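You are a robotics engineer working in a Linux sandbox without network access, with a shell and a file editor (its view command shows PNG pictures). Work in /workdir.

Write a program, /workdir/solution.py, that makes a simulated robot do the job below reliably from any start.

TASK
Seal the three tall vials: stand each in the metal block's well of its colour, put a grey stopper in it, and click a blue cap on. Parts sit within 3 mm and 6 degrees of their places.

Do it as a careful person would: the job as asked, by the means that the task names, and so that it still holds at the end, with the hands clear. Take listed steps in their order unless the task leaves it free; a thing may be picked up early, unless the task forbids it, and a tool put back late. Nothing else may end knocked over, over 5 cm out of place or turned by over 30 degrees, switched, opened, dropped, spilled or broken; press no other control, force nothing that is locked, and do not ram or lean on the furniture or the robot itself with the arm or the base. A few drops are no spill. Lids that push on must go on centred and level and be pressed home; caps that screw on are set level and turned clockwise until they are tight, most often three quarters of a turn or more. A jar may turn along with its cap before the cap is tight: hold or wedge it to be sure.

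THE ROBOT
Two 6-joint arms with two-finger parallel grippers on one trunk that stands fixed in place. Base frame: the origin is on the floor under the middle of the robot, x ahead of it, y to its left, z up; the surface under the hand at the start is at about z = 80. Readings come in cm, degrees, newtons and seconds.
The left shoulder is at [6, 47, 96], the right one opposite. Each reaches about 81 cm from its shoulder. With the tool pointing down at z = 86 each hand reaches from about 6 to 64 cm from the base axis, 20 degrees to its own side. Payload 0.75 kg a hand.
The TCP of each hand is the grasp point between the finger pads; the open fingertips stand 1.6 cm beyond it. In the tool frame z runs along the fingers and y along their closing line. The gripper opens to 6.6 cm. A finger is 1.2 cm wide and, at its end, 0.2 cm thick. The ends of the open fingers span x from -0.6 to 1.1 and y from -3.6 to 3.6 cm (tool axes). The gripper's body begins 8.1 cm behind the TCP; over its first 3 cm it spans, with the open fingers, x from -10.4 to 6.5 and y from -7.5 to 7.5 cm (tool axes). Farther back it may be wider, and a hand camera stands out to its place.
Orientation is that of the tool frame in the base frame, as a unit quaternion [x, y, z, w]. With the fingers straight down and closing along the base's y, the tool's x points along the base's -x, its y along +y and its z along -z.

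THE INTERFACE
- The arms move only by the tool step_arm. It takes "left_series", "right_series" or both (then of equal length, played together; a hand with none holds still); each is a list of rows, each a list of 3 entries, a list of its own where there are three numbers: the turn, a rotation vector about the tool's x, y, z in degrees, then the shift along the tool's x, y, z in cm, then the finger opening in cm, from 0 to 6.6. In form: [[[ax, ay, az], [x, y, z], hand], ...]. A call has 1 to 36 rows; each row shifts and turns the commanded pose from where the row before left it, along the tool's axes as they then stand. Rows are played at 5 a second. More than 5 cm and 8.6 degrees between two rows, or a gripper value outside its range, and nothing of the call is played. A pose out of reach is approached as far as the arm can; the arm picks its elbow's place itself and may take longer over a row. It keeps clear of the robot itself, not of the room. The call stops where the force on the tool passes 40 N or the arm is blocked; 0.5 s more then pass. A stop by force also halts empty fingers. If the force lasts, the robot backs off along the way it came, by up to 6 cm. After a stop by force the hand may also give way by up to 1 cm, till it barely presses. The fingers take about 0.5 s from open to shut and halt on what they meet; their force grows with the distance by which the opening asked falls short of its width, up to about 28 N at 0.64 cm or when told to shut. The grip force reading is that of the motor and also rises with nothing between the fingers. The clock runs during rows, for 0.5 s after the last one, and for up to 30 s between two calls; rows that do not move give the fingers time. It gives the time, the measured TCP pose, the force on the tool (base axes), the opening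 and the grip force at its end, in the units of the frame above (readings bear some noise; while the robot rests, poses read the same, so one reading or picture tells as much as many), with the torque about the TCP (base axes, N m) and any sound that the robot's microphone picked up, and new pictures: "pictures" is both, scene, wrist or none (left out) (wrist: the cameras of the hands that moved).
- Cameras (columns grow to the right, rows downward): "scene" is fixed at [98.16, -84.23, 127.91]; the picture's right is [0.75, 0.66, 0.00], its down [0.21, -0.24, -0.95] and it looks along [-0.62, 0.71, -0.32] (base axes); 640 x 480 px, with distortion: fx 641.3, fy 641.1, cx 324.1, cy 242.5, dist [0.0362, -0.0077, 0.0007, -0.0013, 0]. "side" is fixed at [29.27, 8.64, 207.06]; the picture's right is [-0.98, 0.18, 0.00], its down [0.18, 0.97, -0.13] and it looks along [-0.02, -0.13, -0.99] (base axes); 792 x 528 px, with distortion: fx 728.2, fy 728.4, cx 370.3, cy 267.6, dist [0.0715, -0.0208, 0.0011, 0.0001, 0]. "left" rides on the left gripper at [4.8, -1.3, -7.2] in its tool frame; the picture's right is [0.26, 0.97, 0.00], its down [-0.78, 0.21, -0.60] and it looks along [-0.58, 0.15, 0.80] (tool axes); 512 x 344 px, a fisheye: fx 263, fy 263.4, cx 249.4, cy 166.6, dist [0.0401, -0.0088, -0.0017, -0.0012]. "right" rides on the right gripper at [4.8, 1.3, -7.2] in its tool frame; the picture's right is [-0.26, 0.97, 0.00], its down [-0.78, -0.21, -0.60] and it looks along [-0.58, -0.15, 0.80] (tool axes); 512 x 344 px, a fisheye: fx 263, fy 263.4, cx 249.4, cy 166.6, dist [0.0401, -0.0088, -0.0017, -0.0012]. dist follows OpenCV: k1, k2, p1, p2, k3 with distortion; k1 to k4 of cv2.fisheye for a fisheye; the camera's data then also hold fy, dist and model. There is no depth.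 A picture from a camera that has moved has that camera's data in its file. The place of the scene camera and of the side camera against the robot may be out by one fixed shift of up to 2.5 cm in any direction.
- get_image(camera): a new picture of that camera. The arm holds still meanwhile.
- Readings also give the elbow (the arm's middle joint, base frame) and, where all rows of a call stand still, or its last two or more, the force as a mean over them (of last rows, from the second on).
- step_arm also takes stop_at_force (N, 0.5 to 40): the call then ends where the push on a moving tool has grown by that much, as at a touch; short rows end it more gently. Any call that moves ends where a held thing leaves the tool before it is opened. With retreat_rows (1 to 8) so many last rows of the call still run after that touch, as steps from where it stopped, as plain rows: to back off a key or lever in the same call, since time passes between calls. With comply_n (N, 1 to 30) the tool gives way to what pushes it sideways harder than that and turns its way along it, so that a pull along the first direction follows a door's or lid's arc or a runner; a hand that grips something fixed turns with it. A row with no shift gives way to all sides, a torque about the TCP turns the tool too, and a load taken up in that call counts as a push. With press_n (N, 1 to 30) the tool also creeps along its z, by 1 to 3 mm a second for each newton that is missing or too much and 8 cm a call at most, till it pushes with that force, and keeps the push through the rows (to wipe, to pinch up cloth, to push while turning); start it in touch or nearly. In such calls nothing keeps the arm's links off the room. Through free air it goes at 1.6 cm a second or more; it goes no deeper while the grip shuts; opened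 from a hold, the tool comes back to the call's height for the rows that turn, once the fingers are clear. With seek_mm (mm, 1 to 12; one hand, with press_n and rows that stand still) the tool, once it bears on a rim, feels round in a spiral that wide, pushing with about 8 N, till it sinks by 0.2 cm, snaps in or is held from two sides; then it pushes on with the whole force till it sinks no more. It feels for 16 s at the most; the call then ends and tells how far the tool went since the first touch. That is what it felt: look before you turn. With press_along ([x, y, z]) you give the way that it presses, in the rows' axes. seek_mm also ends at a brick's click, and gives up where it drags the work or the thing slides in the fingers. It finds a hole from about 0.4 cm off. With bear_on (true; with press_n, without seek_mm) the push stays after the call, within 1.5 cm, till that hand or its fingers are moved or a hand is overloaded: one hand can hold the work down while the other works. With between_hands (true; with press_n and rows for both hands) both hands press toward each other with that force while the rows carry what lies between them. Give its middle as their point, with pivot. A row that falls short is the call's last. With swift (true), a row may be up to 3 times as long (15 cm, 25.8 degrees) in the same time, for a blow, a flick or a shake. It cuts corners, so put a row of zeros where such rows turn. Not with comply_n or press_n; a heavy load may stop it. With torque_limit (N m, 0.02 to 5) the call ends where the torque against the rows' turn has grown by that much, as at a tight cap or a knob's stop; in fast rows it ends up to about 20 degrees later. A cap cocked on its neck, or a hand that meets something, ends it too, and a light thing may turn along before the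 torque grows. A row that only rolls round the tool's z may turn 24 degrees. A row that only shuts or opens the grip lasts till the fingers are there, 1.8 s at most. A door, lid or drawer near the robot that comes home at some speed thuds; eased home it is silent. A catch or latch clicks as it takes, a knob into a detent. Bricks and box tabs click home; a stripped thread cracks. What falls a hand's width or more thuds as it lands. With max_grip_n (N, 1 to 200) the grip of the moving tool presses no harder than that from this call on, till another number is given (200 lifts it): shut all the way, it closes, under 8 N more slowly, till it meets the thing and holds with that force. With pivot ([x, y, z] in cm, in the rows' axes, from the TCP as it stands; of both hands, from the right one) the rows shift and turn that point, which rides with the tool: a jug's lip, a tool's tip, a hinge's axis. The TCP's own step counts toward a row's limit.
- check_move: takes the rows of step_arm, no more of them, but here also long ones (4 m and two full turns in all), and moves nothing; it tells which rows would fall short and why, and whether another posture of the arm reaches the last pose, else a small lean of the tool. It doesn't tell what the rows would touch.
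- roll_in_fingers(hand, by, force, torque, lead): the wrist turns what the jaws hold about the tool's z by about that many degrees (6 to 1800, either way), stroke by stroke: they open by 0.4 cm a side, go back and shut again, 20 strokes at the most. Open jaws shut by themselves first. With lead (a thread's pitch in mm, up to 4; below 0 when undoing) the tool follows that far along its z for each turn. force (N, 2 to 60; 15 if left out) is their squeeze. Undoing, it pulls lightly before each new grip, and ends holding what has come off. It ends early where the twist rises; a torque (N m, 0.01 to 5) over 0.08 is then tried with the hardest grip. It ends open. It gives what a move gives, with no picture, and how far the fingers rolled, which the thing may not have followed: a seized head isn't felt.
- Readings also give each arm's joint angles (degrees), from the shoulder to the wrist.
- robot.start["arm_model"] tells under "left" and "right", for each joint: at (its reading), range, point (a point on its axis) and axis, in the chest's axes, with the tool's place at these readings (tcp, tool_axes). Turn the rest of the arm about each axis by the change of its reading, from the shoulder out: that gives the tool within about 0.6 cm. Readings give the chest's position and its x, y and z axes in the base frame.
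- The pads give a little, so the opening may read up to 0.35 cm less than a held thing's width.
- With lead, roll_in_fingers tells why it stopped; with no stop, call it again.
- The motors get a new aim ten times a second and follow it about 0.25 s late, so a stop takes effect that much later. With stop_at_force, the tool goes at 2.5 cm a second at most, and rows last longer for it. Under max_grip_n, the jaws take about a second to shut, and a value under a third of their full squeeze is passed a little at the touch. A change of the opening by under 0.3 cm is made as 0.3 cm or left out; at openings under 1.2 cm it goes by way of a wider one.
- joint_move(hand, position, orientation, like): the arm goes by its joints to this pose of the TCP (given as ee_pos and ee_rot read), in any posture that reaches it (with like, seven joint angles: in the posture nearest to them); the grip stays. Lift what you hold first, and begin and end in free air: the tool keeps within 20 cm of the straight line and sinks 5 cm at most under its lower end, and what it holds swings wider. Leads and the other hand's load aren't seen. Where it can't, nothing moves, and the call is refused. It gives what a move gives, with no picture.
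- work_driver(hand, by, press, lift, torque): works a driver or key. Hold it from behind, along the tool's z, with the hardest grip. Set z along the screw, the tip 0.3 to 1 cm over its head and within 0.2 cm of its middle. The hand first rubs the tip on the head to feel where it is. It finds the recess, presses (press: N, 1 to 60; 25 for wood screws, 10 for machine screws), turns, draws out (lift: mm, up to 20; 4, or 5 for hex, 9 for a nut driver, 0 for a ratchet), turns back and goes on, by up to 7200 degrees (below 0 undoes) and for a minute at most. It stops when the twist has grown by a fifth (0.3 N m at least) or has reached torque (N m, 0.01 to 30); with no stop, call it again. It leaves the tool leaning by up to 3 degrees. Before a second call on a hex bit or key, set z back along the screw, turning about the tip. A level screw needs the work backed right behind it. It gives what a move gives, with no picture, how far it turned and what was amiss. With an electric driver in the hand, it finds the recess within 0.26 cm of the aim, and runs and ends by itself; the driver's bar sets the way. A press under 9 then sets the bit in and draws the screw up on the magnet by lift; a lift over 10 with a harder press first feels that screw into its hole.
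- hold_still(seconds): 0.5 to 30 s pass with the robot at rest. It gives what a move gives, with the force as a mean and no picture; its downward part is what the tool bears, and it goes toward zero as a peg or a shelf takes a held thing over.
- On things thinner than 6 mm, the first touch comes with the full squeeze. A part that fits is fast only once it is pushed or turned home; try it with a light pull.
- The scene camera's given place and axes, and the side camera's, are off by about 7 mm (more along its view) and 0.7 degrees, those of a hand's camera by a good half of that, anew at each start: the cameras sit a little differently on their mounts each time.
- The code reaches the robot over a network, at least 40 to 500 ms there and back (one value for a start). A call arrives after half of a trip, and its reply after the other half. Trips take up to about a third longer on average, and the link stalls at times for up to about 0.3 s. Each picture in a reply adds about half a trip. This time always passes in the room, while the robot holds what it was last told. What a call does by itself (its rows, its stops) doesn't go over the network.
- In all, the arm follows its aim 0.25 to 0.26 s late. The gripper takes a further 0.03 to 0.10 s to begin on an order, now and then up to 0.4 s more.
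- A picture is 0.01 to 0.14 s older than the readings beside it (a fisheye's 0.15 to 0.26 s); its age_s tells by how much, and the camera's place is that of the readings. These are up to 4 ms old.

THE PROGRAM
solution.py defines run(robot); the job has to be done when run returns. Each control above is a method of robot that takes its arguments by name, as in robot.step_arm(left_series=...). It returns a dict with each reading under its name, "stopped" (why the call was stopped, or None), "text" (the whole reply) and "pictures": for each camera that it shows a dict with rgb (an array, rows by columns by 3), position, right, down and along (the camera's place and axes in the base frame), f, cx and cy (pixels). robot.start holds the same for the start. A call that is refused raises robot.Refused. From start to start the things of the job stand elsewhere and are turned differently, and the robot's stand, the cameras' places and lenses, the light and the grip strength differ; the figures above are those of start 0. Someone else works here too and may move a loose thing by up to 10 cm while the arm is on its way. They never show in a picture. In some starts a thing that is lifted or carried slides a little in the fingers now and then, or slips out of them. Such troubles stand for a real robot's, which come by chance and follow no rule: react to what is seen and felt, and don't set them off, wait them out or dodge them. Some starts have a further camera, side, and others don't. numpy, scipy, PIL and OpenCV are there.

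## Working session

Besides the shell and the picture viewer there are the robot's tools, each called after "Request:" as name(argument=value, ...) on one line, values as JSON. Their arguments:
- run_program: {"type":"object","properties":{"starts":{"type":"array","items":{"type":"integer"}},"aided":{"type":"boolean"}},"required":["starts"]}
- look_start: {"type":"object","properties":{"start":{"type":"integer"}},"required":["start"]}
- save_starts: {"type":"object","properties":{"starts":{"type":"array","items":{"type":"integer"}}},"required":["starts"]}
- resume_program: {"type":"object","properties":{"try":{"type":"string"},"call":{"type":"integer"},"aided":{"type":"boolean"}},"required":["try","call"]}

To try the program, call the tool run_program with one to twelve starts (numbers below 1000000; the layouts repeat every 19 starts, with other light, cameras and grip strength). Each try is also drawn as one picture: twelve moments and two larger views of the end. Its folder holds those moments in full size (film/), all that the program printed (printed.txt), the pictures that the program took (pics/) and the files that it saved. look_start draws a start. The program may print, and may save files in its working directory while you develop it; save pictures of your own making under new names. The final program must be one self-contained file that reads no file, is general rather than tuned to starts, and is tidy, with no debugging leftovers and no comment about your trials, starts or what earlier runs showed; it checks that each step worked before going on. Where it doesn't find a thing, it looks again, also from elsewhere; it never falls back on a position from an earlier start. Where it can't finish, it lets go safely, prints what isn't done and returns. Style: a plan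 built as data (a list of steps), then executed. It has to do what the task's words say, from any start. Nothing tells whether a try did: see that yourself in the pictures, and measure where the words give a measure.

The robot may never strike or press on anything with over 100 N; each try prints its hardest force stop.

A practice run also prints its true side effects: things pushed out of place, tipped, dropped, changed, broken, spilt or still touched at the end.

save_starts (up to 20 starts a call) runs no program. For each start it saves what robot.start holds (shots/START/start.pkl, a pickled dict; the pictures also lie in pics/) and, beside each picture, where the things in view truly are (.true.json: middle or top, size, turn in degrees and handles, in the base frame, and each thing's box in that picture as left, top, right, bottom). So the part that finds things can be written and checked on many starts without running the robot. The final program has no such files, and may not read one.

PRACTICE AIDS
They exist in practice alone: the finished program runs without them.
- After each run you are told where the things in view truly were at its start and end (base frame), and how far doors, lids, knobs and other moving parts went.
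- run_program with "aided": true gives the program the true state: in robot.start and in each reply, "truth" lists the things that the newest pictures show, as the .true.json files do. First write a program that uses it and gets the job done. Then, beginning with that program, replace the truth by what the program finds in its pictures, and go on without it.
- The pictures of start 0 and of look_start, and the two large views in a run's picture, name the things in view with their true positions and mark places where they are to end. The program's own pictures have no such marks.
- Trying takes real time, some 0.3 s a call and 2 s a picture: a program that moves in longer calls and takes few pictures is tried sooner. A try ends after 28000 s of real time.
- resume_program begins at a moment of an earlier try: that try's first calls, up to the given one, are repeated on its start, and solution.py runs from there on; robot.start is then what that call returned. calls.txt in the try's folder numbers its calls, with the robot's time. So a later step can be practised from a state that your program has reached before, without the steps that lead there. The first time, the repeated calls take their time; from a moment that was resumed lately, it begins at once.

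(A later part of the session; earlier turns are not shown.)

Request:
run_program(starts=[19,20,21,22,23,24,25,26], aided=true)

```text
start 19: the program ran to its end; ended at 665 s after 406 calls; force stops 0; side effects: none; picture: runs/019_start19/film.png
truly, at the start (base frame, cm): sealing block middle [43.5, -4.6, 81.4], turned -79.0 degrees; wood headspace vial middle [26.7, -12.8, 83.7], turned 30.0 degrees; rubber stopper middle [43.3, -27.0, 80.7], turned 95.0 degrees; cork headspace vial middle [23.8, 13.7, 83.7], turned 160.0 degrees; rubber stopper middle [32.6, -0.9, 80.7], turned 77.0 degrees; resin headspace vial middle [26.2, 7.8, 83.7], turned 40.0 degrees; rubber stopper middle [42.4, 13.3, 80.7], turned 31.0 degrees; snap cap middle [32.6, 6.5, 80.7], turned 54.0 degrees; snap cap middle [23.3, -24.5, 80.7], turned -64.0 degrees; snap cap middle [24.9, -2.3, 80.7], turned 113.0 degrees; vial holder middle [31.5, 20.0, 80.8], turned -90.0 degrees; stopper holder middle [35.0, -18.0, 80.4], turned -90.0 degrees; bowl of water middle [55.0, 25.0, 82.5], turned -90.0 degrees; bench cloth middle [55.8, -25.2, 80.1], its own corners [[45.5, -15.2, 80.1], [45.6, -34.9, 80.1], [65.4, -34.9, 80.1], [65.3, -15.1, 80.1]], 100% lying open
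truly, at the end (base frame, cm): sealing block middle [43.5, -4.6, 81.4], turned -79.0 degrees; wood headspace vial middle [42.4, 0.8, 84.6], turned 24.0 degrees; rubber stopper middle [44.5, -10.0, 88.2], turned 141.0 degrees; cork headspace vial middle [43.4, -4.6, 84.6], turned 114.0 degrees; rubber stopper middle [43.4, -4.6, 88.2], turned 98.0 degrees; resin headspace vial middle [44.5, -10.0, 84.6], turned 33.0 degrees; rubber stopper middle [42.4, 0.8, 88.2], turned 21.0 degrees; snap cap middle [42.4, 0.8, 88.5], turned 58.0 degrees; snap cap middle [44.5, -10.0, 88.5], turned -42.0 degrees; snap cap middle [43.4, -4.6, 88.5], turned 114.0 degrees; vial holder middle [31.5, 20.0, 80.8], turned -90.0 degrees; stopper holder middle [35.0, -18.0, 80.4], turned -90.0 degrees
truly, parts that move: balance power key slides from 0 (shut) to 2 (open) mm: -0 at the start, -0 to -0 on the way, -0 at the end; tare key slides from 0 (shut) to 2 (open) mm: -0 at the start, -0 to -0 on the way, -0 at the end

start 20: the program ran to its end; ended at 613 s after 428 calls; force stops 0; side effects: none; picture: runs/019_start20/film.png
truly, at the start (base frame, cm): sealing block middle [38.8, -2.2, 81.4], turned 16.0 degrees; wood headspace vial middle [34.5, 19.0, 83.7], turned -135.0 degrees; rubber stopper middle [44.4, 6.3, 80.7], turned 99.0 degrees; cork headspace vial middle [53.5, 17.5, 83.7], turned -123.0 degrees; rubber stopper middle [52.1, 11.9, 80.7], turned -36.0 degrees; resin headspace vial middle [32.0, 9.4, 83.7], turned -149.0 degrees; rubber stopper middle [35.8, -20.9, 80.7], turned -72.0 degrees; snap cap middle [52.3, -25.2, 80.7], turned -91.0 degrees; snap cap middle [51.7, -7.8, 80.7], turned 180.0 degrees; snap cap middle [51.8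, -15.6, 80.7], turned -145.0 degrees; stopper holder middle [45.0, -18.0, 80.4], turned -90.0 degrees; vial holder middle [41.5, 20.0, 80.8], turned -90.0 degrees; bench cloth middle [65.8, -25.2, 80.1], its own corners [[55.5, -15.2, 80.1], [55.6, -34.9, 80.1], [75.4, -34.9, 80.1], [75.3, -15.1, 80.1]], 100% lying open; bowl of water middle [65.0, 25.0, 82.5], turned -90.0 degrees
truly, at the end (base frame, cm): sealing block middle [38.8, -2.2, 81.4], turned 16.0 degrees; wood headspace vial middle [33.5, -3.7, 84.6], turned -108.0 degrees; rubber stopper middle [44.1, -0.8, 88.2], turned 84.0 degrees; cork headspace vial middle [38.8, -2.2, 84.6], turned -120.0 degrees; rubber stopper middle [33.5, -3.7, 88.2], turned -25.0 degrees; resin headspace vial middle [44.1, -0.7, 84.6], turned -146.0 degrees; rubber stopper middle [38.8, -2.3, 88.2], turned -74.0 degrees; snap cap middle [33.5, -3.7, 88.5], turned -68.0 degrees; snap cap middle [44.1, -0.7, 88.5], turned 160.0 degrees; snap cap middle [38.8, -2.2, 88.5], turned -135.0 degrees; vial holder middle [41.5, 20.0, 80.8], turned -90.0 degrees
truly, parts that move: balance power key slides from 0 (shut) to 2 (open) mm: -0 at the start, -0 to -0 on the way, -0 at the end; tare key slides from 0 (shut) to 2 (open) mm: -0 at the start, -0 to -0 on the way, -0 at the end

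start 21: the program ran to its end; ended at 707 s after 395 calls; force stops 0; side effects: none; picture: runs/019_start21/film.png
truly, at the start (base frame, cm): sealing block middle [46.0, 19.2, 81.4], turned -97.0 degrees; wood headspace vial middle [30.2, 45.0, 83.7], turned 65.0 degrees; rubber stopper middle [47.1, -3.6, 80.7], turned 128.0 degrees; cork headspace vial middle [37.5, 18.4, 83.7], turned -61.0 degrees; rubber stopper middle [29.2, -5.5, 80.7], turned 99.0 degrees; resin headspace vial middle [43.9, 46.2, 83.7], turned -18.0 degrees; rubber stopper middle [33.4, -5.3, 80.7], turned 4.0 degrees; snap cap middle [29.3, 3.4, 80.7], turned -32.0 degrees; snap cap middle [36.7, 10.6, 80.7], turned 13.0 degrees; snap cap middle [27.6, 23.1, 80.7], turned 23.0 degrees; stopper holder middle [40.0, -3.0, 80.4], turned -90.0 degrees; vial holder middle [36.5, 35.0, 80.8], turned -90.0 degrees; bench cloth middle [60.8, -10.2, 80.1], its own corners [[50.5, -0.2, 80.1], [50.6, -19.9, 80.1], [70.4, -19.9, 80.1], [70.3, -0.2, 80.1]], 100% lying open; bowl of water middle [60.0, 40.0, 82.5], turned -90.0 degrees
truly, at the end (base frame, cm): sealing block middle [46.0, 19.2, 81.4], turned -97.0 degrees; wood headspace vial middle [46.7, 24.5, 84.6], turned 4.0 degrees; rubber stopper middle [46.8, 24.5, 88.2], turned 119.0 degrees; cork headspace vial middle [46.0, 19.1, 84.6], turned -79.0 degrees; rubber stopper middle [45.3, 13.7, 88.2], turned 54.0 degrees; resin headspace vial middle [45.3, 13.7, 84.6], turned -53.0 degrees; rubber stopper middle [46.0, 19.1, 88.2], turned 7.0 degrees; snap cap middle [45.3, 13.7, 88.5], turned -50.0 degrees; snap cap middle [46.7, 24.5, 88.5], turned -38.0 degrees; snap cap middle [46.0, 19.1, 88.5], turned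 7.0 degrees; vial holder middle [36.5, 35.0, 80.8], turned -90.0 degrees
truly, parts that move: balance power key slides from 0 (shut) to 2 (open) mm: -0 at the start, -0 to -0 on the way, -0 at the end; tare key slides from 0 (shut) to 2 (open) mm: -0 at the start, -0 to -0 on the way, -0 at the end; right glass door slides from 0 (shut) to 150 (open) mm: 0 at the start, 0 to 0 on the way, 0 at the end

start 22: the program ran to its end; ended at 663 s after 444 calls; force stops 0; side effects: none; picture: runs/019_start22/film.png
truly, at the start (base frame, cm): sealing block middle [54.0, -8.3, 81.4], turned -102.0 degrees; wood headspace vial middle [32.3, -9.9, 83.7], turned 107.0 degrees; rubber stopper middle [51.8, -26.5, 80.7], turned -29.0 degrees; cork headspace vial middle [34.5, -2.7, 83.7], turned 127.0 degrees; rubber stopper middle [32.3, -30.9, 80.7], turned 86.0 degrees; resin headspace vial middle [51.5, 14.1, 83.7], turned 149.0 degrees; rubber stopper middle [50.2, -31.0, 80.7], turned -92.0 degrees; snap cap middle [42.9, -8.2, 80.7], turned 102.0 degrees; snap cap middle [43.1, -1.0, 80.7], turned -1.0 degrees; snap cap middle [37.7, -17.0, 80.7], turned -132.0 degrees; vial holder middle [41.5, 15.0, 80.8], turned -90.0 degrees; stopper holder middle [45.0, -23.0, 80.4], turned -90.0 degrees
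truly, at the end (base frame, cm): sealing block middle [54.0, -8.3, 81.4], turned -102.0 degrees; wood headspace vial middle [55.1, -2.9, 84.6], turned 94.0 degrees; rubber stopper middle [53.9, -8.2, 88.2], turned 3.0 degrees; cork headspace vial middle [53.9, -8.2, 84.6], turned 112.0 degrees; rubber stopper middle [52.9, -13.6, 88.2], turned 100.0 degrees; resin headspace vial middle [52.9, -13.7, 84.6], turned 106.0 degrees; rubber stopper middle [55.1, -2.9, 88.2], turned -50.0 degrees; snap cap middle [55.1, -2.9, 88.5], turned 107.0 degrees; snap cap middle [53.9, -8.2, 88.5], turned 7.0 degrees; snap cap middle [52.9, -13.7, 88.5], turned -130.0 degrees; stopper holder middle [45.0, -23.0, 80.4], turned -90.0 degrees
truly, parts that move: balance power key slides from 0 (shut) to 2 (open) mm: -0 at the start, -0 to -0 on the way, -0 at the end; tare key slides from 0 (shut) to 2 (open) mm: -0 at the start, -0 to -0 on the way, -0 at the end

start 23: the program ran to its end; ended at 665 s after 429 calls; force stops 0; side effects: none; picture: runs/019_start23/film.png
truly, at the start (base frame, cm): sealing block middle [51.7, -8.8, 81.4], turned 4.0 degrees; wood headspace vial middle [39.0, 3.5, 83.7], turned -18.0 degrees; rubber stopper middle [36.4, -24.4, 80.7], turned 165.0 degrees; cork headspace vial middle [49.5, 21.3, 83.7], turned 131.0 degrees; rubber stopper middle [38.3, -12.1, 80.7], turned -17.0 degrees; resin headspace vial middle [50.8, 8.0, 83.7], turned -156.0 degrees; rubber stopper middle [38.6, -16.2, 80.7], turned 137.0 degrees; snap cap middle [38.4, -2.0, 80.7], turned -48.0 degrees; snap cap middle [46.6, 0.2, 80.7], turned -169.0 degrees; snap cap middle [33.1, -1.7, 80.7], turned 70.0 degrees; vial holder middle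 [41.5, 15.0, 80.8], turned -90.0 degrees; stopper holder middle [45.0, -23.0, 80.4], turned -90.0 degrees; bowl of water middle [65.0, 20.0, 82.5], turned -90.0 degrees; bench cloth middle [65.8, -30.2, 80.1], its own corners [[55.5, -20.2, 80.1], [55.6, -39.9, 80.1], [75.4, -39.9, 80.1], [75.3, -20.1, 80.1]], 100% lying open
truly, at the end (base frame, cm): sealing block middle [51.7, -8.8, 81.4], turned 4.0 degrees; wood headspace vial middle [46.2, -9.3, 84.6], turned -33.0 degrees; rubber stopper middle [46.2, -9.2, 88.2], turned 168.0 degrees; cork headspace vial middle [51.7, -8.8, 84.6], turned 110.0 degrees; rubber stopper middle [57.2, -8.4, 88.2], turned -75.0 degrees; resin headspace vial middle [57.2, -8.4, 84.6], turned 169.0 degrees; rubber stopper middle [51.7, -8.8, 88.2], turned 129.0 degrees; snap cap middle [51.7, -8.8, 88.5], turned -33.0 degrees; snap cap middle [57.2, -8.4, 88.5], turned -141.0 degrees; snap cap middle [46.2, -9.3, 88.5], turned 46.0 degrees; stopper holder middle [45.0, -23.0, 80.4], turned -90.0 degrees
truly, parts that move: balance power key slides from 0 (shut) to 2 (open) mm: -0 at the start, -0 to -0 on the way, -0 at the end; tare key slides from 0 (shut) to 2 (open) mm: -0 at the start, -0 to -0 on the way, -0 at the end
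the stopper isn't seen to sit in its place

start 24: the program ran to its end; ended at 760 s after 445 calls; force stops 0; side effects: none; picture: runs/019_start24/film.png
truly, at the start (base frame, cm): sealing block middle [45.8, -3.2, 81.4], turned -105.0 degrees; wood headspace vial middle [44.4, 10.6, 83.7], turned 10.0 degrees; rubber stopper middle [33.4, -2.5, 80.7], turned -87.0 degrees; cork headspace vial middle [31.9, 2.4, 83.7], turned 21.0 degrees; rubber stopper middle [30.7, -11.5, 80.7], turned 146.0 degrees; resin headspace vial middle [38.0, 28.1, 83.7], turned -125.0 degrees; rubber stopper middle [43.8, -22.3, 80.7], turned -10.0 degrees; snap cap middle [29.5, -29.2, 80.7], turned -37.0 degrees; snap cap middle [36.9, 2.5, 80.7], turned -109.0 degrees; snap cap middle [48.7, -17.9, 80.7], turned 167.0 degrees; vial holder middle [36.5, 15.0, 80.8], turned -90.0 degrees; stopper holder middle [40.0, -23.0, 80.4], turned -90.0 degrees; bowl of water middle [60.0, 20.0, 82.5], turned -90.0 degrees; bench cloth middle [60.8, -30.2, 80.1], its own corners [[50.5, -20.2, 80.1], [50.6, -39.9, 80.1], [70.4, -39.9, 80.1], [70.3, -20.1, 80.1]], 100% lying open
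truly, at the end (base frame, cm): sealing block middle [45.8, -3.2, 81.4], turned -105.0 degrees; wood headspace vial middle [47.2, 2.0, 84.6], turned 5.0 degrees; rubber stopper middle [47.2, 2.0, 88.2], turned -104.0 degrees; cork headspace vial middle [45.8, -3.3, 84.6], turned 8.0 degrees; rubber stopper middle [45.8, -3.3, 88.2], turned 151.0 degrees; resin headspace vial middle [44.3, -8.6, 84.6], turned -158.0 degrees; rubber stopper middle [44.3, -8.6, 88.2], turned 37.0 degrees; snap cap middle [44.3, -8.6, 88.5], turned -29.0 degrees; snap cap middle [47.2, 2.0, 88.5], turned -92.0 degrees; snap cap middle [45.8, -3.3, 88.5], turned -179.0 degrees; stopper holder middle [40.0, -23.0, 80.4], turned -90.0 degrees
truly, parts that move: balance power key slides from 0 (shut) to 2 (open) mm: -0 at the start, -0 to -0 on the way, -0 at the end; tare key slides from 0 (shut) to 2 (open) mm: -0 at the start, -0 to -0 on the way, -0 at the end

start 25: the program ran to its end; ended at 735 s after 392 calls; force stops 0; side effects: none; picture: runs/019_start25/film.png
truly, at the start (base frame, cm): sealing block middle [40.5, 18.3, 81.4], turned -84.0 degrees; wood headspace vial middle [22.4, 27.6, 83.7], turned -64.0 degrees; rubber stopper middle [28.2, 21.2, 80.7], turned -170.0 degrees; cork headspace vial middle [38.6, 39.3, 83.7], turned 7.0 degrees; rubber stopper middle [28.6, -5.0, 80.7], turned 132.0 degrees; resin headspace vial middle [38.4, 31.5, 83.7], turned -32.0 degrees; rubber stopper middle [28.5, 4.1, 80.7], turned 105.0 degrees; snap cap middle [41.5, 5.6, 80.7], turned -40.0 degrees; snap cap middle [42.5, -6.5, 80.7], turned 5.0 degrees; snap cap middle [25.0, 8.8, 80.7], turned 70.0 degrees; stopper holder middle [35.0,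 -3.0, 80.4], turned -90.0 degrees; vial holder middle [31.5, 35.0, 80.8], turned -90.0 degrees; bench cloth middle [55.8, -10.2, 80.1], its own corners [[45.5, -0.2, 80.1], [45.6, -19.9, 80.1], [65.4, -19.9, 80.1], [65.3, -0.2, 80.1]], 100% lying open; bowl of water middle [55.0, 40.0, 82.5], turned -90.0 degrees; sponge middle [69.7, -18.3, 81.6]; marker pen middle [73.5, 30.0, 80.9], turned -78.0 degrees
truly, at the end (base frame, cm): sealing block middle [40.5, 18.3, 81.4], turned -84.0 degrees; wood headspace vial middle [39.9, 23.7, 84.6], turned -65.0 degrees; rubber stopper middle [40.5, 18.4, 88.2], turned -141.0 degrees; cork headspace vial middle [40.5, 18.3, 84.6], turned -30.0 degrees; rubber stopper middle [39.9, 23.7, 88.2], turned 146.0 degrees; resin headspace vial middle [41.1, 12.8, 84.6], turned -50.0 degrees; rubber stopper middle [41.2, 12.8, 88.2], turned 104.0 degrees; snap cap middle [40.5, 18.3, 88.5], turned -51.0 degrees; snap cap middle [39.9, 23.7, 88.5], turned 17.0 degrees; snap cap middle [41.1, 12.8, 88.5], turned 79.0 degrees; vial holder middle [31.5, 35.0, 80.8], turned -90.0 degrees; bowl of water middle [55.0, 40.0, 82.5], turned -90.0 degrees
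truly, parts that move: balance power key slides from 0 (shut) to 2 (open) mm: -0 at the start, -0 to -0 on the way, -0 at the end; tare key slides from 0 (shut) to 2 (open) mm: -0 at the start, -0 to -0 on the way, -0 at the end

start 26: the program ran to its end; ended at 706 s after 406 calls; force stops 0; side effects: none; picture: runs/019_start26/film.png
truly, at the start (base frame, cm): sealing block middle [42.6, 5.1, 81.4], turned -93.0 degrees; wood headspace vial middle [29.8, 9.4, 83.7], turned -26.0 degrees; rubber stopper middle [26.2, 17.3, 80.7], turned 169.0 degrees; cork headspace vial middle [34.8, 9.9, 83.7], turned 107.0 degrees; rubber stopper middle [23.6, -3.8, 80.7], turned -10.0 degrees; resin headspace vial middle [40.5, 18.4, 83.7], turned 35.0 degrees; rubber stopper middle [35.9, 4.3, 80.7], turned -13.0 degrees; snap cap middle [40.8, -22.6, 80.7], turned -128.0 degrees; snap cap middle [43.1, -13.7, 80.7], turned 18.0 degrees; snap cap middle [29.8, 2.0, 80.7], turned 43.0 degrees; stopper holder middle [35.0, -13.0, 80.4], turned -90.0 degrees; vial holder middle [31.5, 25.0, 80.8], turned -90.0 degrees; bench cloth middle [55.8, -20.2, 80.1], its own corners [[45.5, -10.2, 80.1], [45.6, -29.9, 80.1], [65.4, -29.9, 80.1], [65.3, -10.1, 80.1]], 100% lying open; bowl of water middle [55.0, 30.0, 82.5], turned -90.0 degrees
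truly, at the end (base frame, cm): sealing block middle [42.6, 5.1, 81.4], turned -93.0 degrees; wood headspace vial middle [42.9, 10.7, 84.6], turned -34.0 degrees; rubber stopper middle [42.5, 5.1, 88.2], turned 116.0 degrees; cork headspace vial middle [42.6, 5.1, 84.6], turned 63.0 degrees; rubber stopper middle [42.9, 10.7, 88.2], turned -4.0 degrees; resin headspace vial middle [42.2, -0.4, 84.6], turned 27.0 degrees; rubber stopper middle [42.2, -0.4, 88.2], turned -66.0 degrees; snap cap middle [42.2, -0.4, 88.5], turned -82.0 degrees; snap cap middle [42.6, 5.1, 88.5], turned 42.0 degrees; snap cap middle [42.9, 10.7, 88.5], turned 50.0 degrees; vial holder middle [31.5, 25.0, 80.8], turned -90.0 degrees
truly, parts that move: balance power key slides from 0 (shut) to 2 (open) mm: -0 at the start, -0 to -0 on the way, -0 at the end; tare key slides from 0 (shut) to 2 (open) mm: -0 at the start, -0 to -0 on the way, -0 at the end
```

```bash
cd /workdir && wc -l src/*.py && cat src/a_base.py src/b_vision.py
```

```text
  117 src/a_base.py
  299 src/b_vision.py
   95 src/c_hand.py
  183 src/d_survey.py
  212 src/e_arm.py
  118 src/f_room.py
  518 src/g_job.py
 1542 total
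"""Seal three headspace vials: vial into its well, stopper into the vial, cap on top.

The arms' readings are some degrees off, so the program first calibrates each arm and
its hand camera on the things that lie on the bench.  From then on it measures parts by
fitting their outlines in the hand cameras' pictures.  Lengths are in cm.
"""
from dataclasses import dataclass, field
from itertools import combinations

import cv2
import numpy as np
from scipy.optimize import linear_sum_assignment
from scipy.spatial.transform import Rotation

HANDS = ("left", "right")
COLOURS = ("red", "green", "yellow")
UP = np.array([0.0, 0.0, 1.0])

BENCH = 80.0
BLOCK_SIZE = (18.0, 6.0, 2.8)
PITCH = 5.6                 # between neighbouring wells, and between a holder's holes


class Trouble(Exception):
    """A step went wrong; it may be tried again."""


# ---------------------------------------------------------------- geometry

def unit(v):
    return v / np.linalg.norm(v, axis=-1, keepdims=True)


def turn(rotvec):
    return Rotation.from_rotvec(rotvec).as_matrix()


def turn_between(a, b):
    """Rotation vector, in the base frame, that takes orientation a to b."""
    return Rotation.from_matrix(b @ a.T).as_rotvec()


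def angle(a, b):
    return np.degrees(np.arccos(np.clip(unit(a) @ unit(b), -1, 1)))


def level(azimuth):
    """Horizontal unit vector at this azimuth (degrees)."""
    return np.array([np.cos(np.radians(azimuth)), np.sin(np.radians(azimuth)), 0.0])


def azimuth_of(v):
    return np.degrees(np.arctan2(v[1], v[0]))


def apart(a, b):
    """Horizontal distance."""
    return np.hypot(a[0] - b[0], a[1] - b[1])


def frame_along(axis):
    """Rotation matrix whose third column is the axis."""
    x = unit(np.cross([0.0, 1.0, 0.0] if abs(axis[1]) < 0.9 else [1.0, 0.0, 0.0], axis))
    return np.column_stack([x, np.cross(axis, x), axis])


def cylinder(centre, axis, radius, below, above):
    """Points round a cylinder about the centre."""
    circle = np.array([level(a) for a in range(0, 360, 30)]) @ frame_along(axis).T * radius
    return np.vstack([centre + circle + axis * z for z in np.linspace(-below, above, 5)])


def leaning(azimuth, lean):
    """Tool orientation with a level closing line; the fingers point down, leaning by
    `lean` degrees toward the azimuth."""
    z = level(azimuth) * np.sin(np.radians(lean)) - UP * np.cos(np.radians(lean))
    y = level(azimuth + 90)
    return np.column_stack([np.cross(y, z), y, z])


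class Chain:
    """Kinematics of one arm as its readings have it (six joints, radians)."""
    USED = [0, 1, 3, 4, 5, 6]

    def __init__(self, model, chest):
        self.zero = np.radians(model["at"])[self.USED]
        self.limits = np.radians(model["range"])[self.USED]
        self.axes = unit(np.array(model["axis"], float)[self.USED])
        self.points = np.array(model["point"], float)[self.USED] + chest
        self.tcp = np.array(model["tcp"]) + chest
        self.tool = Rotation.from_matrix(np.array(model["tool_axes"]).T).as_matrix()
        self.shoulder = self.points[1]

    def forward(self, q):
        """Tool position and orientation, and each joint's axis and a point on it."""
        R, t = np.eye(3), np.zeros(3)
        axes, points = [], []
        turns = turn(self.axes * (q - self.zero)[:, None])
        for axis, point, Q in zip(self.axes, self.points, turns):
            axes.append(R @ axis)
            points.append(R @ point + t)
            R, t = R @ Q, t + R @ (point - Q @ point)
        return R @ self.tcp + t, R @ self.tool, np.array(axes), np.array(points)

    def inverse(self, p, R, q, pose=None):
        """Joints near q that put the tool at (p, R), or None; pose corrects `forward`."""
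        for _ in range(25):
            state = self.forward(q)
            here, axes, points = state[0], state[2], state[3]
            true_p, true_R = pose(*state) if pose else state[:2]
            miss = np.r_[p - true_p, turn_between(true_R, R)]
            if np.abs(miss).max() < 1e-4:
                return q
            J = np.vstack([np.cross(axes, here - points).T, axes.T])
            step = np.linalg.solve(J.T @ J + 1e-5 * np.eye(6), J.T @ miss)
            q = q + step / max(1.0, np.abs(step).max() / 0.5)
        return None


# ---------------------------------------------------------------- pictures

@dataclass(frozen=True)
class Shape:
    """A round thing.  Each section is (radius, height, radius, height) about the point
    that stands for the thing, which is `height` over the bench when it stands there."""
    sections: tuple
    height: float
    foot: float = 0.0       # how far the thing reaches below that point
    top: float = 0.0        # and above it


SHAPES = {
    "ring": Shape(((1.96, 0.0, 1.96, 0.0),), 2.8),
    "vial": Shape(((1.14, -0.84, 1.14, 0.84),), 4.7, 4.7, 2.8),     # its coloured band
    "stopper": Shape(((0.96, -0.2, 0.96, 0.2), (0.6, -1.02, 0.62, -0.5)), 1.17, 1.17, 0.2),
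    "flange": Shape(((0.96, -0.2, 0.96, 0.2),), 8.67),              # of a stopper in its vial
    "cap": Shape(((1.27, -0.68, 1.27, 0.68),), 0.71, 0.71, 0.69),
    "small hole": Shape(((0.6, 0.0, 0.6, 0.0),), 0.8),
    "large hole": Shape(((1.2, 0.0, 1.2, 0.0),), 1.6),
}
KINDS_OF = {"red": ("ring", "vial"), "green": ("ring", "vial"), "yellow": ("ring", "vial"),
            "blue": ("cap",), "grey": ("stopper",), "dark": ("small hole", "large hole")}
TINT_OF = {"stopper": "grey", "flange": "grey", "cap": "blue"}
TINTS = {"red": (1, -0.7, -0.3), "green": (-0.8, 1, -0.2), "yellow": (0.4, 0.6, -1),
         "blue": (-0.2, -0.8, 1), "grey": (-0.33, -0.34, -0.33), "dark": (-0.33, -0.34, -0.33)}
HUES = {"red": (340, 374), "yellow": (38, 64), "green": (105, 172), "blue": (211, 248)}


@dataclass
class Fit:
    """A shape fitted in one picture."""
    kind: str
    colour: str
    centre: np.ndarray
    axis: np.ndarray
    support: float          # share of the whole outline that lies on an edge
    agreement: float        # the same share of the part that is in view
    scatter: float          # px
    size: float             # px
    information: np.ndarray


class Picture:
    """A hand camera's picture; R (columns right, down, along) and c place the camera."""

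    def __init__(self, data):
        self.rgb = np.ascontiguousarray(data["rgb"]).astype(np.float32)
        self.focal = np.array([data["f"], data.get("fy", data["f"])])
        self.middle = np.array([data["cx"], data["cy"]])
        self.dist = np.array(data.get("dist", [0.0] * 4))[:4]
        axes = np.column_stack([data["right"], data["down"], data["along"]])
        self.R = Rotation.from_matrix(axes).as_matrix()
        self.c = np.array(data["position"], float)
        self.hidden = np.zeros(self.rgb.shape[:2], np.uint8)
        self.masks = self._colour_masks()

    def _bend(self, theta):
        return 1 + sum(k * theta ** (2 * i + 2) for i, k in enumerate(self.dist))

    def project(self, points):
        v = (points - self.c) @ self.R
        r = np.hypot(v[..., 0], v[..., 1]) + 1e-9
        theta = np.minimum(np.arctan2(r, v[..., 2]), 1.5)
        return self.middle + self.focal * v[..., :2] * (theta * self._bend(theta) / r)[..., None]

    def rays(self, pixels):
        m = (np.asarray(pixels, float) - self.middle) / self.focal
        r = theta = np.linalg.norm(m, axis=-1, keepdims=True) + 1e-9
        for _ in range(6):
            theta = r / self._bend(theta)
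        return np.concatenate([m / r * np.sin(theta), np.cos(theta)], -1) @ self.R.T

    def on_plane(self, pixels, z):
        ray = self.rays(pixels)
        return self.c + ray * ((z - self.c[2]) / np.minimum(ray[..., 2:], -1e-3))

    def in_view(self, pixels, margin=2):
        rows, columns = self.hidden.shape
        u, v = np.round(pixels[..., 0]).astype(int), np.round(pixels[..., 1]).astype(int)
        inside = (u >= margin) & (u < columns - margin) & (v >= margin) & (v < rows - margin)
        return inside & (self.hidden[np.clip(v, 0, rows - 1), np.clip(u, 0, columns - 1)] == 0)

    def hide(self, points):
        """Take no notice of what the picture shows of the convex body round these points."""
        if ((points - self.c) @ self.R[:, 2]).min() > 0:
            hull = cv2.convexHull(np.round(self.project(points)).astype(np.int32))
            cv2.fillConvexPoly(self.hidden, hull, 1)

    @staticmethod
    def sample(image, pixels):
        return cv2.remap(image, pixels.astype(np.float32), None, cv2.INTER_LINEAR,
                         borderMode=cv2.BORDER_REPLICATE)

    def _colour_masks(self):
        smooth = cv2.GaussianBlur(self.rgb, (0, 0), 0.8)
        grey = smooth.mean(2)
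        bright = smooth[(grey > np.percentile(grey, 55)) & (smooth.max(2) < 250)]
        if len(bright) > 500:
            white = np.median(bright, 0)
            gain = np.clip(white.mean() / white, 0.8, 1.25).astype(np.float32)
            self.rgb, smooth = self.rgb * gain, smooth * gain
        hue, saturation, value = cv2.split(cv2.cvtColor(smooth, cv2.COLOR_RGB2HSV))
        chroma = saturation * value
        masks = {name: ((hue - low) % 360 < high - low) & (saturation > 0.3) & (chroma > 22)
                 for name, (low, high) in HUES.items()}
        self.tinged = {name: masks[name] | (((hue - low + 22) % 360 < high - low + 44)
                                            & (saturation <= 0.3) & (smooth @ TINTS[name] > 12))
                       for name, (low, high) in HUES.items()}       # glare makes colours pale
        around = cv2.morphologyEx(grey, cv2.MORPH_CLOSE, np.ones((75, 75), np.uint8))
        self.shade = grey / np.maximum(around, 1)
        self.plain = (saturation < 0.25) | (chroma < 18)
        self.vivid = saturation > 0.62
        return masks

    def blobs(self, colour):
        """Middle and area of each patch of this colour."""
        if colour in self.masks:
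            layers = [self.masks[colour], self.masks[colour] & self.vivid]
        else:
            limits = (0.4, 0.55) if colour == "dark" else (0.45, 0.55, 0.65, 0.75)
            layers = [self.plain & (self.shade < limit) for limit in limits]
        for layer in layers:
            mask = (layer & (self.hidden == 0)).astype(np.uint8)
            for contour in cv2.findContours(mask, cv2.RETR_LIST, cv2.CHAIN_APPROX_SIMPLE)[0]:
                m = cv2.moments(cv2.convexHull(contour))
                if m["m00"] > 14 and cv2.contourArea(contour, True) < 0:
                    yield np.array([m["m10"], m["m01"]]) / m["m00"], m["m00"]

    def outline(self, kind, centre, axis):
        """Points on the shape's outline (about its centre) and their outward normals."""
        phi = np.linspace(0, 2 * np.pi, 48, endpoint=False)
        circle = np.column_stack([np.cos(phi), np.sin(phi), 0 * phi]) @ frame_along(axis).T
        loops = []
        for r0, z0, r1, z1 in SHAPES[kind].sections:
            points = circle * r0 + axis * z0
            if z1 != z0:
                points = np.vstack([points, circle * r1 + axis * z1])
            hull = cv2.convexHull(self.project(centre + points).astype(np.float32),
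                                  returnPoints=False)[:, 0]
            if kind == "vial":      # glass: only the band's near half counts
                facing = np.flatnonzero(circle @ (self.c - centre) > r0)
                if len(facing) > 4:
                    side = circle[facing] @ np.cross(axis, self.c - centre)
                    facing = facing[np.argsort(side)]
                    hull = np.r_[facing, facing[::-1] + len(phi)]
            loops.append(points[hull])
        pixels = [self.project(centre + loop).astype(np.float32) for loop in loops]
        points, normals = [], []
        for i, (loop, uv) in enumerate(zip(loops, pixels)):
            run = np.r_[0, np.cumsum(np.linalg.norm(np.roll(uv, -1, 0) - uv, axis=1))]
            at = np.linspace(0, run[-1], int(np.clip(run[-1] / 2, 16, 90)), endpoint=False)
            along = np.column_stack([np.interp(at, run, np.r_[x, x[0]]) for x in loop.T])
            here = self.project(centre + along)
            tangent = unit(np.roll(here, -1, 0) - np.roll(here, 1, 0) + 1e-9)
            normal = tangent[:, ::-1] * [1, -1] * np.sign(cv2.contourArea(uv, True))
            keep = np.ones(len(at), bool)
            for other in pixels[:i] + pixels[i + 1:]:
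                keep &= [cv2.pointPolygonTest(other, tuple(p), True) < -2 for p in here]
            points.append(along[keep])
            normals.append(normal[keep])
        return np.vstack(points), np.vstack(normals)

    def edges(self, colour, pixels, normals, reach):
        """How far along each normal the colour ends, and whether an edge is there."""
        steps = np.arange(-reach - 2.5, reach + 2.51, 0.5)
        line = pixels[:, None] + normals[:, None] * steps[:, None]
        beside = normals[:, None, ::-1] * [0.8, -0.8]
        profile = sum(self.sample(self.rgb, line + s * beside) for s in (-1, 0, 1)) / 3
        tint = profile @ np.array(TINTS[colour])
        kernel = np.array([[1, 2, 2, 0, -2, -2, -1]]) / 5
        drop = cv2.filter2D(tint, -1, kernel)
        if colour == "grey":        # a finger behind it is darker, the bench is lighter
            drop = np.abs(drop)
        peak = (drop >= np.roll(drop, 1, 1)) & (drop >= np.roll(drop, -1, 1))
        score = drop * peak * np.exp(-0.5 * (steps / (0.8 * reach)) ** 2) * (abs(steps) <= reach)
        rows, best = np.arange(len(pixels)), np.clip(score.argmax(1), 4, len(steps) - 5)
        before, at, after = (drop[rows, best + i] for i in (-1, 0, 1))
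        bend = np.minimum(before - 2 * at + after, -1e-6)
        offset = steps[best] + 0.25 * np.clip((before - after) / bend, -1, 1)
        found = score[rows, best] > 7
        inner = line[rows, best - 3]
        if colour in self.masks:
            mask = cv2.dilate(self.tinged[colour].astype(np.uint8), np.ones((3, 3), np.uint8))
            found &= self.sample(mask, inner[None])[0] > 0
        else:
            found &= self.sample(self.plain.astype(np.uint8), inner[None])[0] > 0
        return offset, found

    def fit(self, kind, colour, centre, axis=UP, reach=6.0, sway=0.0):
        """Move the shape till its outline lies on edges; sway (radians) frees its axis."""
        centre, first_axis = np.array(centre, float), axis
        ray, distance = unit(centre - self.c), np.linalg.norm(centre - self.c)
        first = centre.copy()
        prior = np.zeros((5, 5))
        prior[:3, :3] = np.eye(3) * 1e-2 + np.outer(ray, ray) / (0.06 * distance) ** 2
        prior[3:, 3:] = np.eye(2) / max(sway, 1e-4) ** 2
        for reach in (reach, reach, max(2.0, reach / 2), 2.0, 2.0):
            points, normals = self.outline(kind, centre, axis)
            pixels = self.project(centre + points)
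            visible = self.in_view(pixels)
            if visible.sum() < 8:
                return None
            offset, found = self.edges(colour, pixels, normals, reach)
            found &= visible
            if found.sum() < 8:
                return None
            across = frame_along(axis)[:, :2].T
            moves = list(np.eye(3)) + [np.outer(points @ axis, a) - np.outer(points @ a, axis)
                                       for a in across]
            J = np.column_stack([((self.project(centre + points + 1e-3 * m) - pixels)
                                  * normals).sum(1) * 1e3 for m in moves])
            drift = np.r_[centre - first, across @ (axis - first_axis)]
            step = np.zeros(5)
            for scale in (reach, reach / 2, reach / 4, reach / 4):
                weight = found / (1 + ((offset - J @ step) / scale) ** 2) ** 2
                information = J.T @ (J * weight[:, None])
                step = np.linalg.solve(information + prior, J.T @ (weight * offset) - prior @ drift)
            centre, axis = centre + step[:3], unit(axis + step[3:] @ across)
            if not 0.5 < np.linalg.norm(centre - self.c) / distance < 2:
                return None
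        error = np.abs(offset - J @ step)
        good = found & (error < 0.9)
        if good.sum() < 8:
            return None
        return Fit(kind, colour, centre, axis, good.mean(), good.sum() / visible.sum(),
                   np.sqrt(np.mean(error[good] ** 2)), np.ptp(pixels, axis=0).max(), information)

    def shows(self, kind, at):
        """The share of a standing thing's outline that is in view."""
        ray = unit(at - self.c)
        if ray @ self.R[:, 2] < 0.3 or kind == "vial" and angle(ray, -UP) < 22:
            return 0.0
        return self.in_view(self.project(at + self.outline(kind, at, UP)[0])).mean()

    def sight(self, kind, colour, at, axis=UP, sway=0.0):
        """The fit of a thing that should be about here, or None if it isn't."""
        ray = at - self.c
        distance = np.linalg.norm(ray)
        best = None
        for reach in np.clip(np.array([0.08, 0.3, 0.6]) * self.focal[0] / distance, 2, 16):
            fit = self.fit(kind, colour, at, axis, reach, sway)
            if fit and fit.agreement > (best.agreement + 0.1 if best else 0.55) and fit.support > 0.25:
                off = fit.centre - at
                if (np.linalg.norm(np.cross(unit(ray), off)) < 0.8
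                        and abs(unit(ray) @ off) < 0.12 * distance):
                    best = fit
        return best

    def opaque(self, centre):
        """Whether a level disc about this point is all darker than the bench, unlike glass."""
        pixels = self.project(cylinder(centre, UP, 0.7, 0, 0))
        return np.percentile(self.sample(self.shade, pixels[None]), 80) < 0.75

    def fit_blob(self, kind, colour, middle, area, z, axis=UP):
        """Fit the shape to a patch, if the patch has about the size it would have at height z."""
        aim = np.array(middle)
        for _ in range(2):
            centre = self.on_plane(aim, z)
            if not 4 < np.linalg.norm(centre - self.c) < 60:
                return None
            pixels = self.project(centre + self.outline(kind, centre, axis)[0])
            m = cv2.moments(cv2.convexHull(pixels.astype(np.float32)))
            if not 0.4 * m["m00"] < area < 2.0 * m["m00"]:
                return None
            aim += middle - np.array([m["m10"], m["m01"]]) / m["m00"]
        reach = np.clip(0.2 * np.sqrt(area), 2.5, 9)
        return self.fit(kind, colour, self.on_plane(aim, z), axis, reach)

    def standing_things(self):
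        """Every known thing that the picture shows standing on the bench."""
        fits = []
        for colour, kinds in KINDS_OF.items():
            seen = []
            for middle, area in self.blobs(colour):
                if any(np.linalg.norm(middle - m) < 1.5 and 0.8 < area / a < 1.25 for m, a in seen):
                    continue
                seen.append((middle, area))
                for kind in kinds:
                    z = BENCH + SHAPES[kind].height
                    fit = self.fit_blob(kind, colour, middle, area, z)
                    if fit and fit.support > 0.6 and fit.agreement > 0.72 and fit.size > 9:
                        if 0.8 < (self.c[2] - fit.centre[2]) / (self.c[2] - z) < 1.25:
                            fits.append(fit)
        kept = []
        for fit in sorted(fits, key=lambda f: (f.colour not in HUES, f.colour == "dark"
                                               and f.agreement < 0.95, f.scatter - f.agreement)):
            if not any(self.covers(other, fit) for other in kept):
                kept.append(fit)
        return kept

    def covers(self, one, other):
        """Whether the other's middle lies on the body of the one."""
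        shape = SHAPES[one.kind]
        ends = [0.0] if other.colour in HUES else np.linspace(-shape.foot, shape.top, 9)
        body = self.project(one.centre + np.outer(ends, one.axis))
        return np.linalg.norm(body - self.project(other.centre), axis=1).min() < 0.45 * one.size
```

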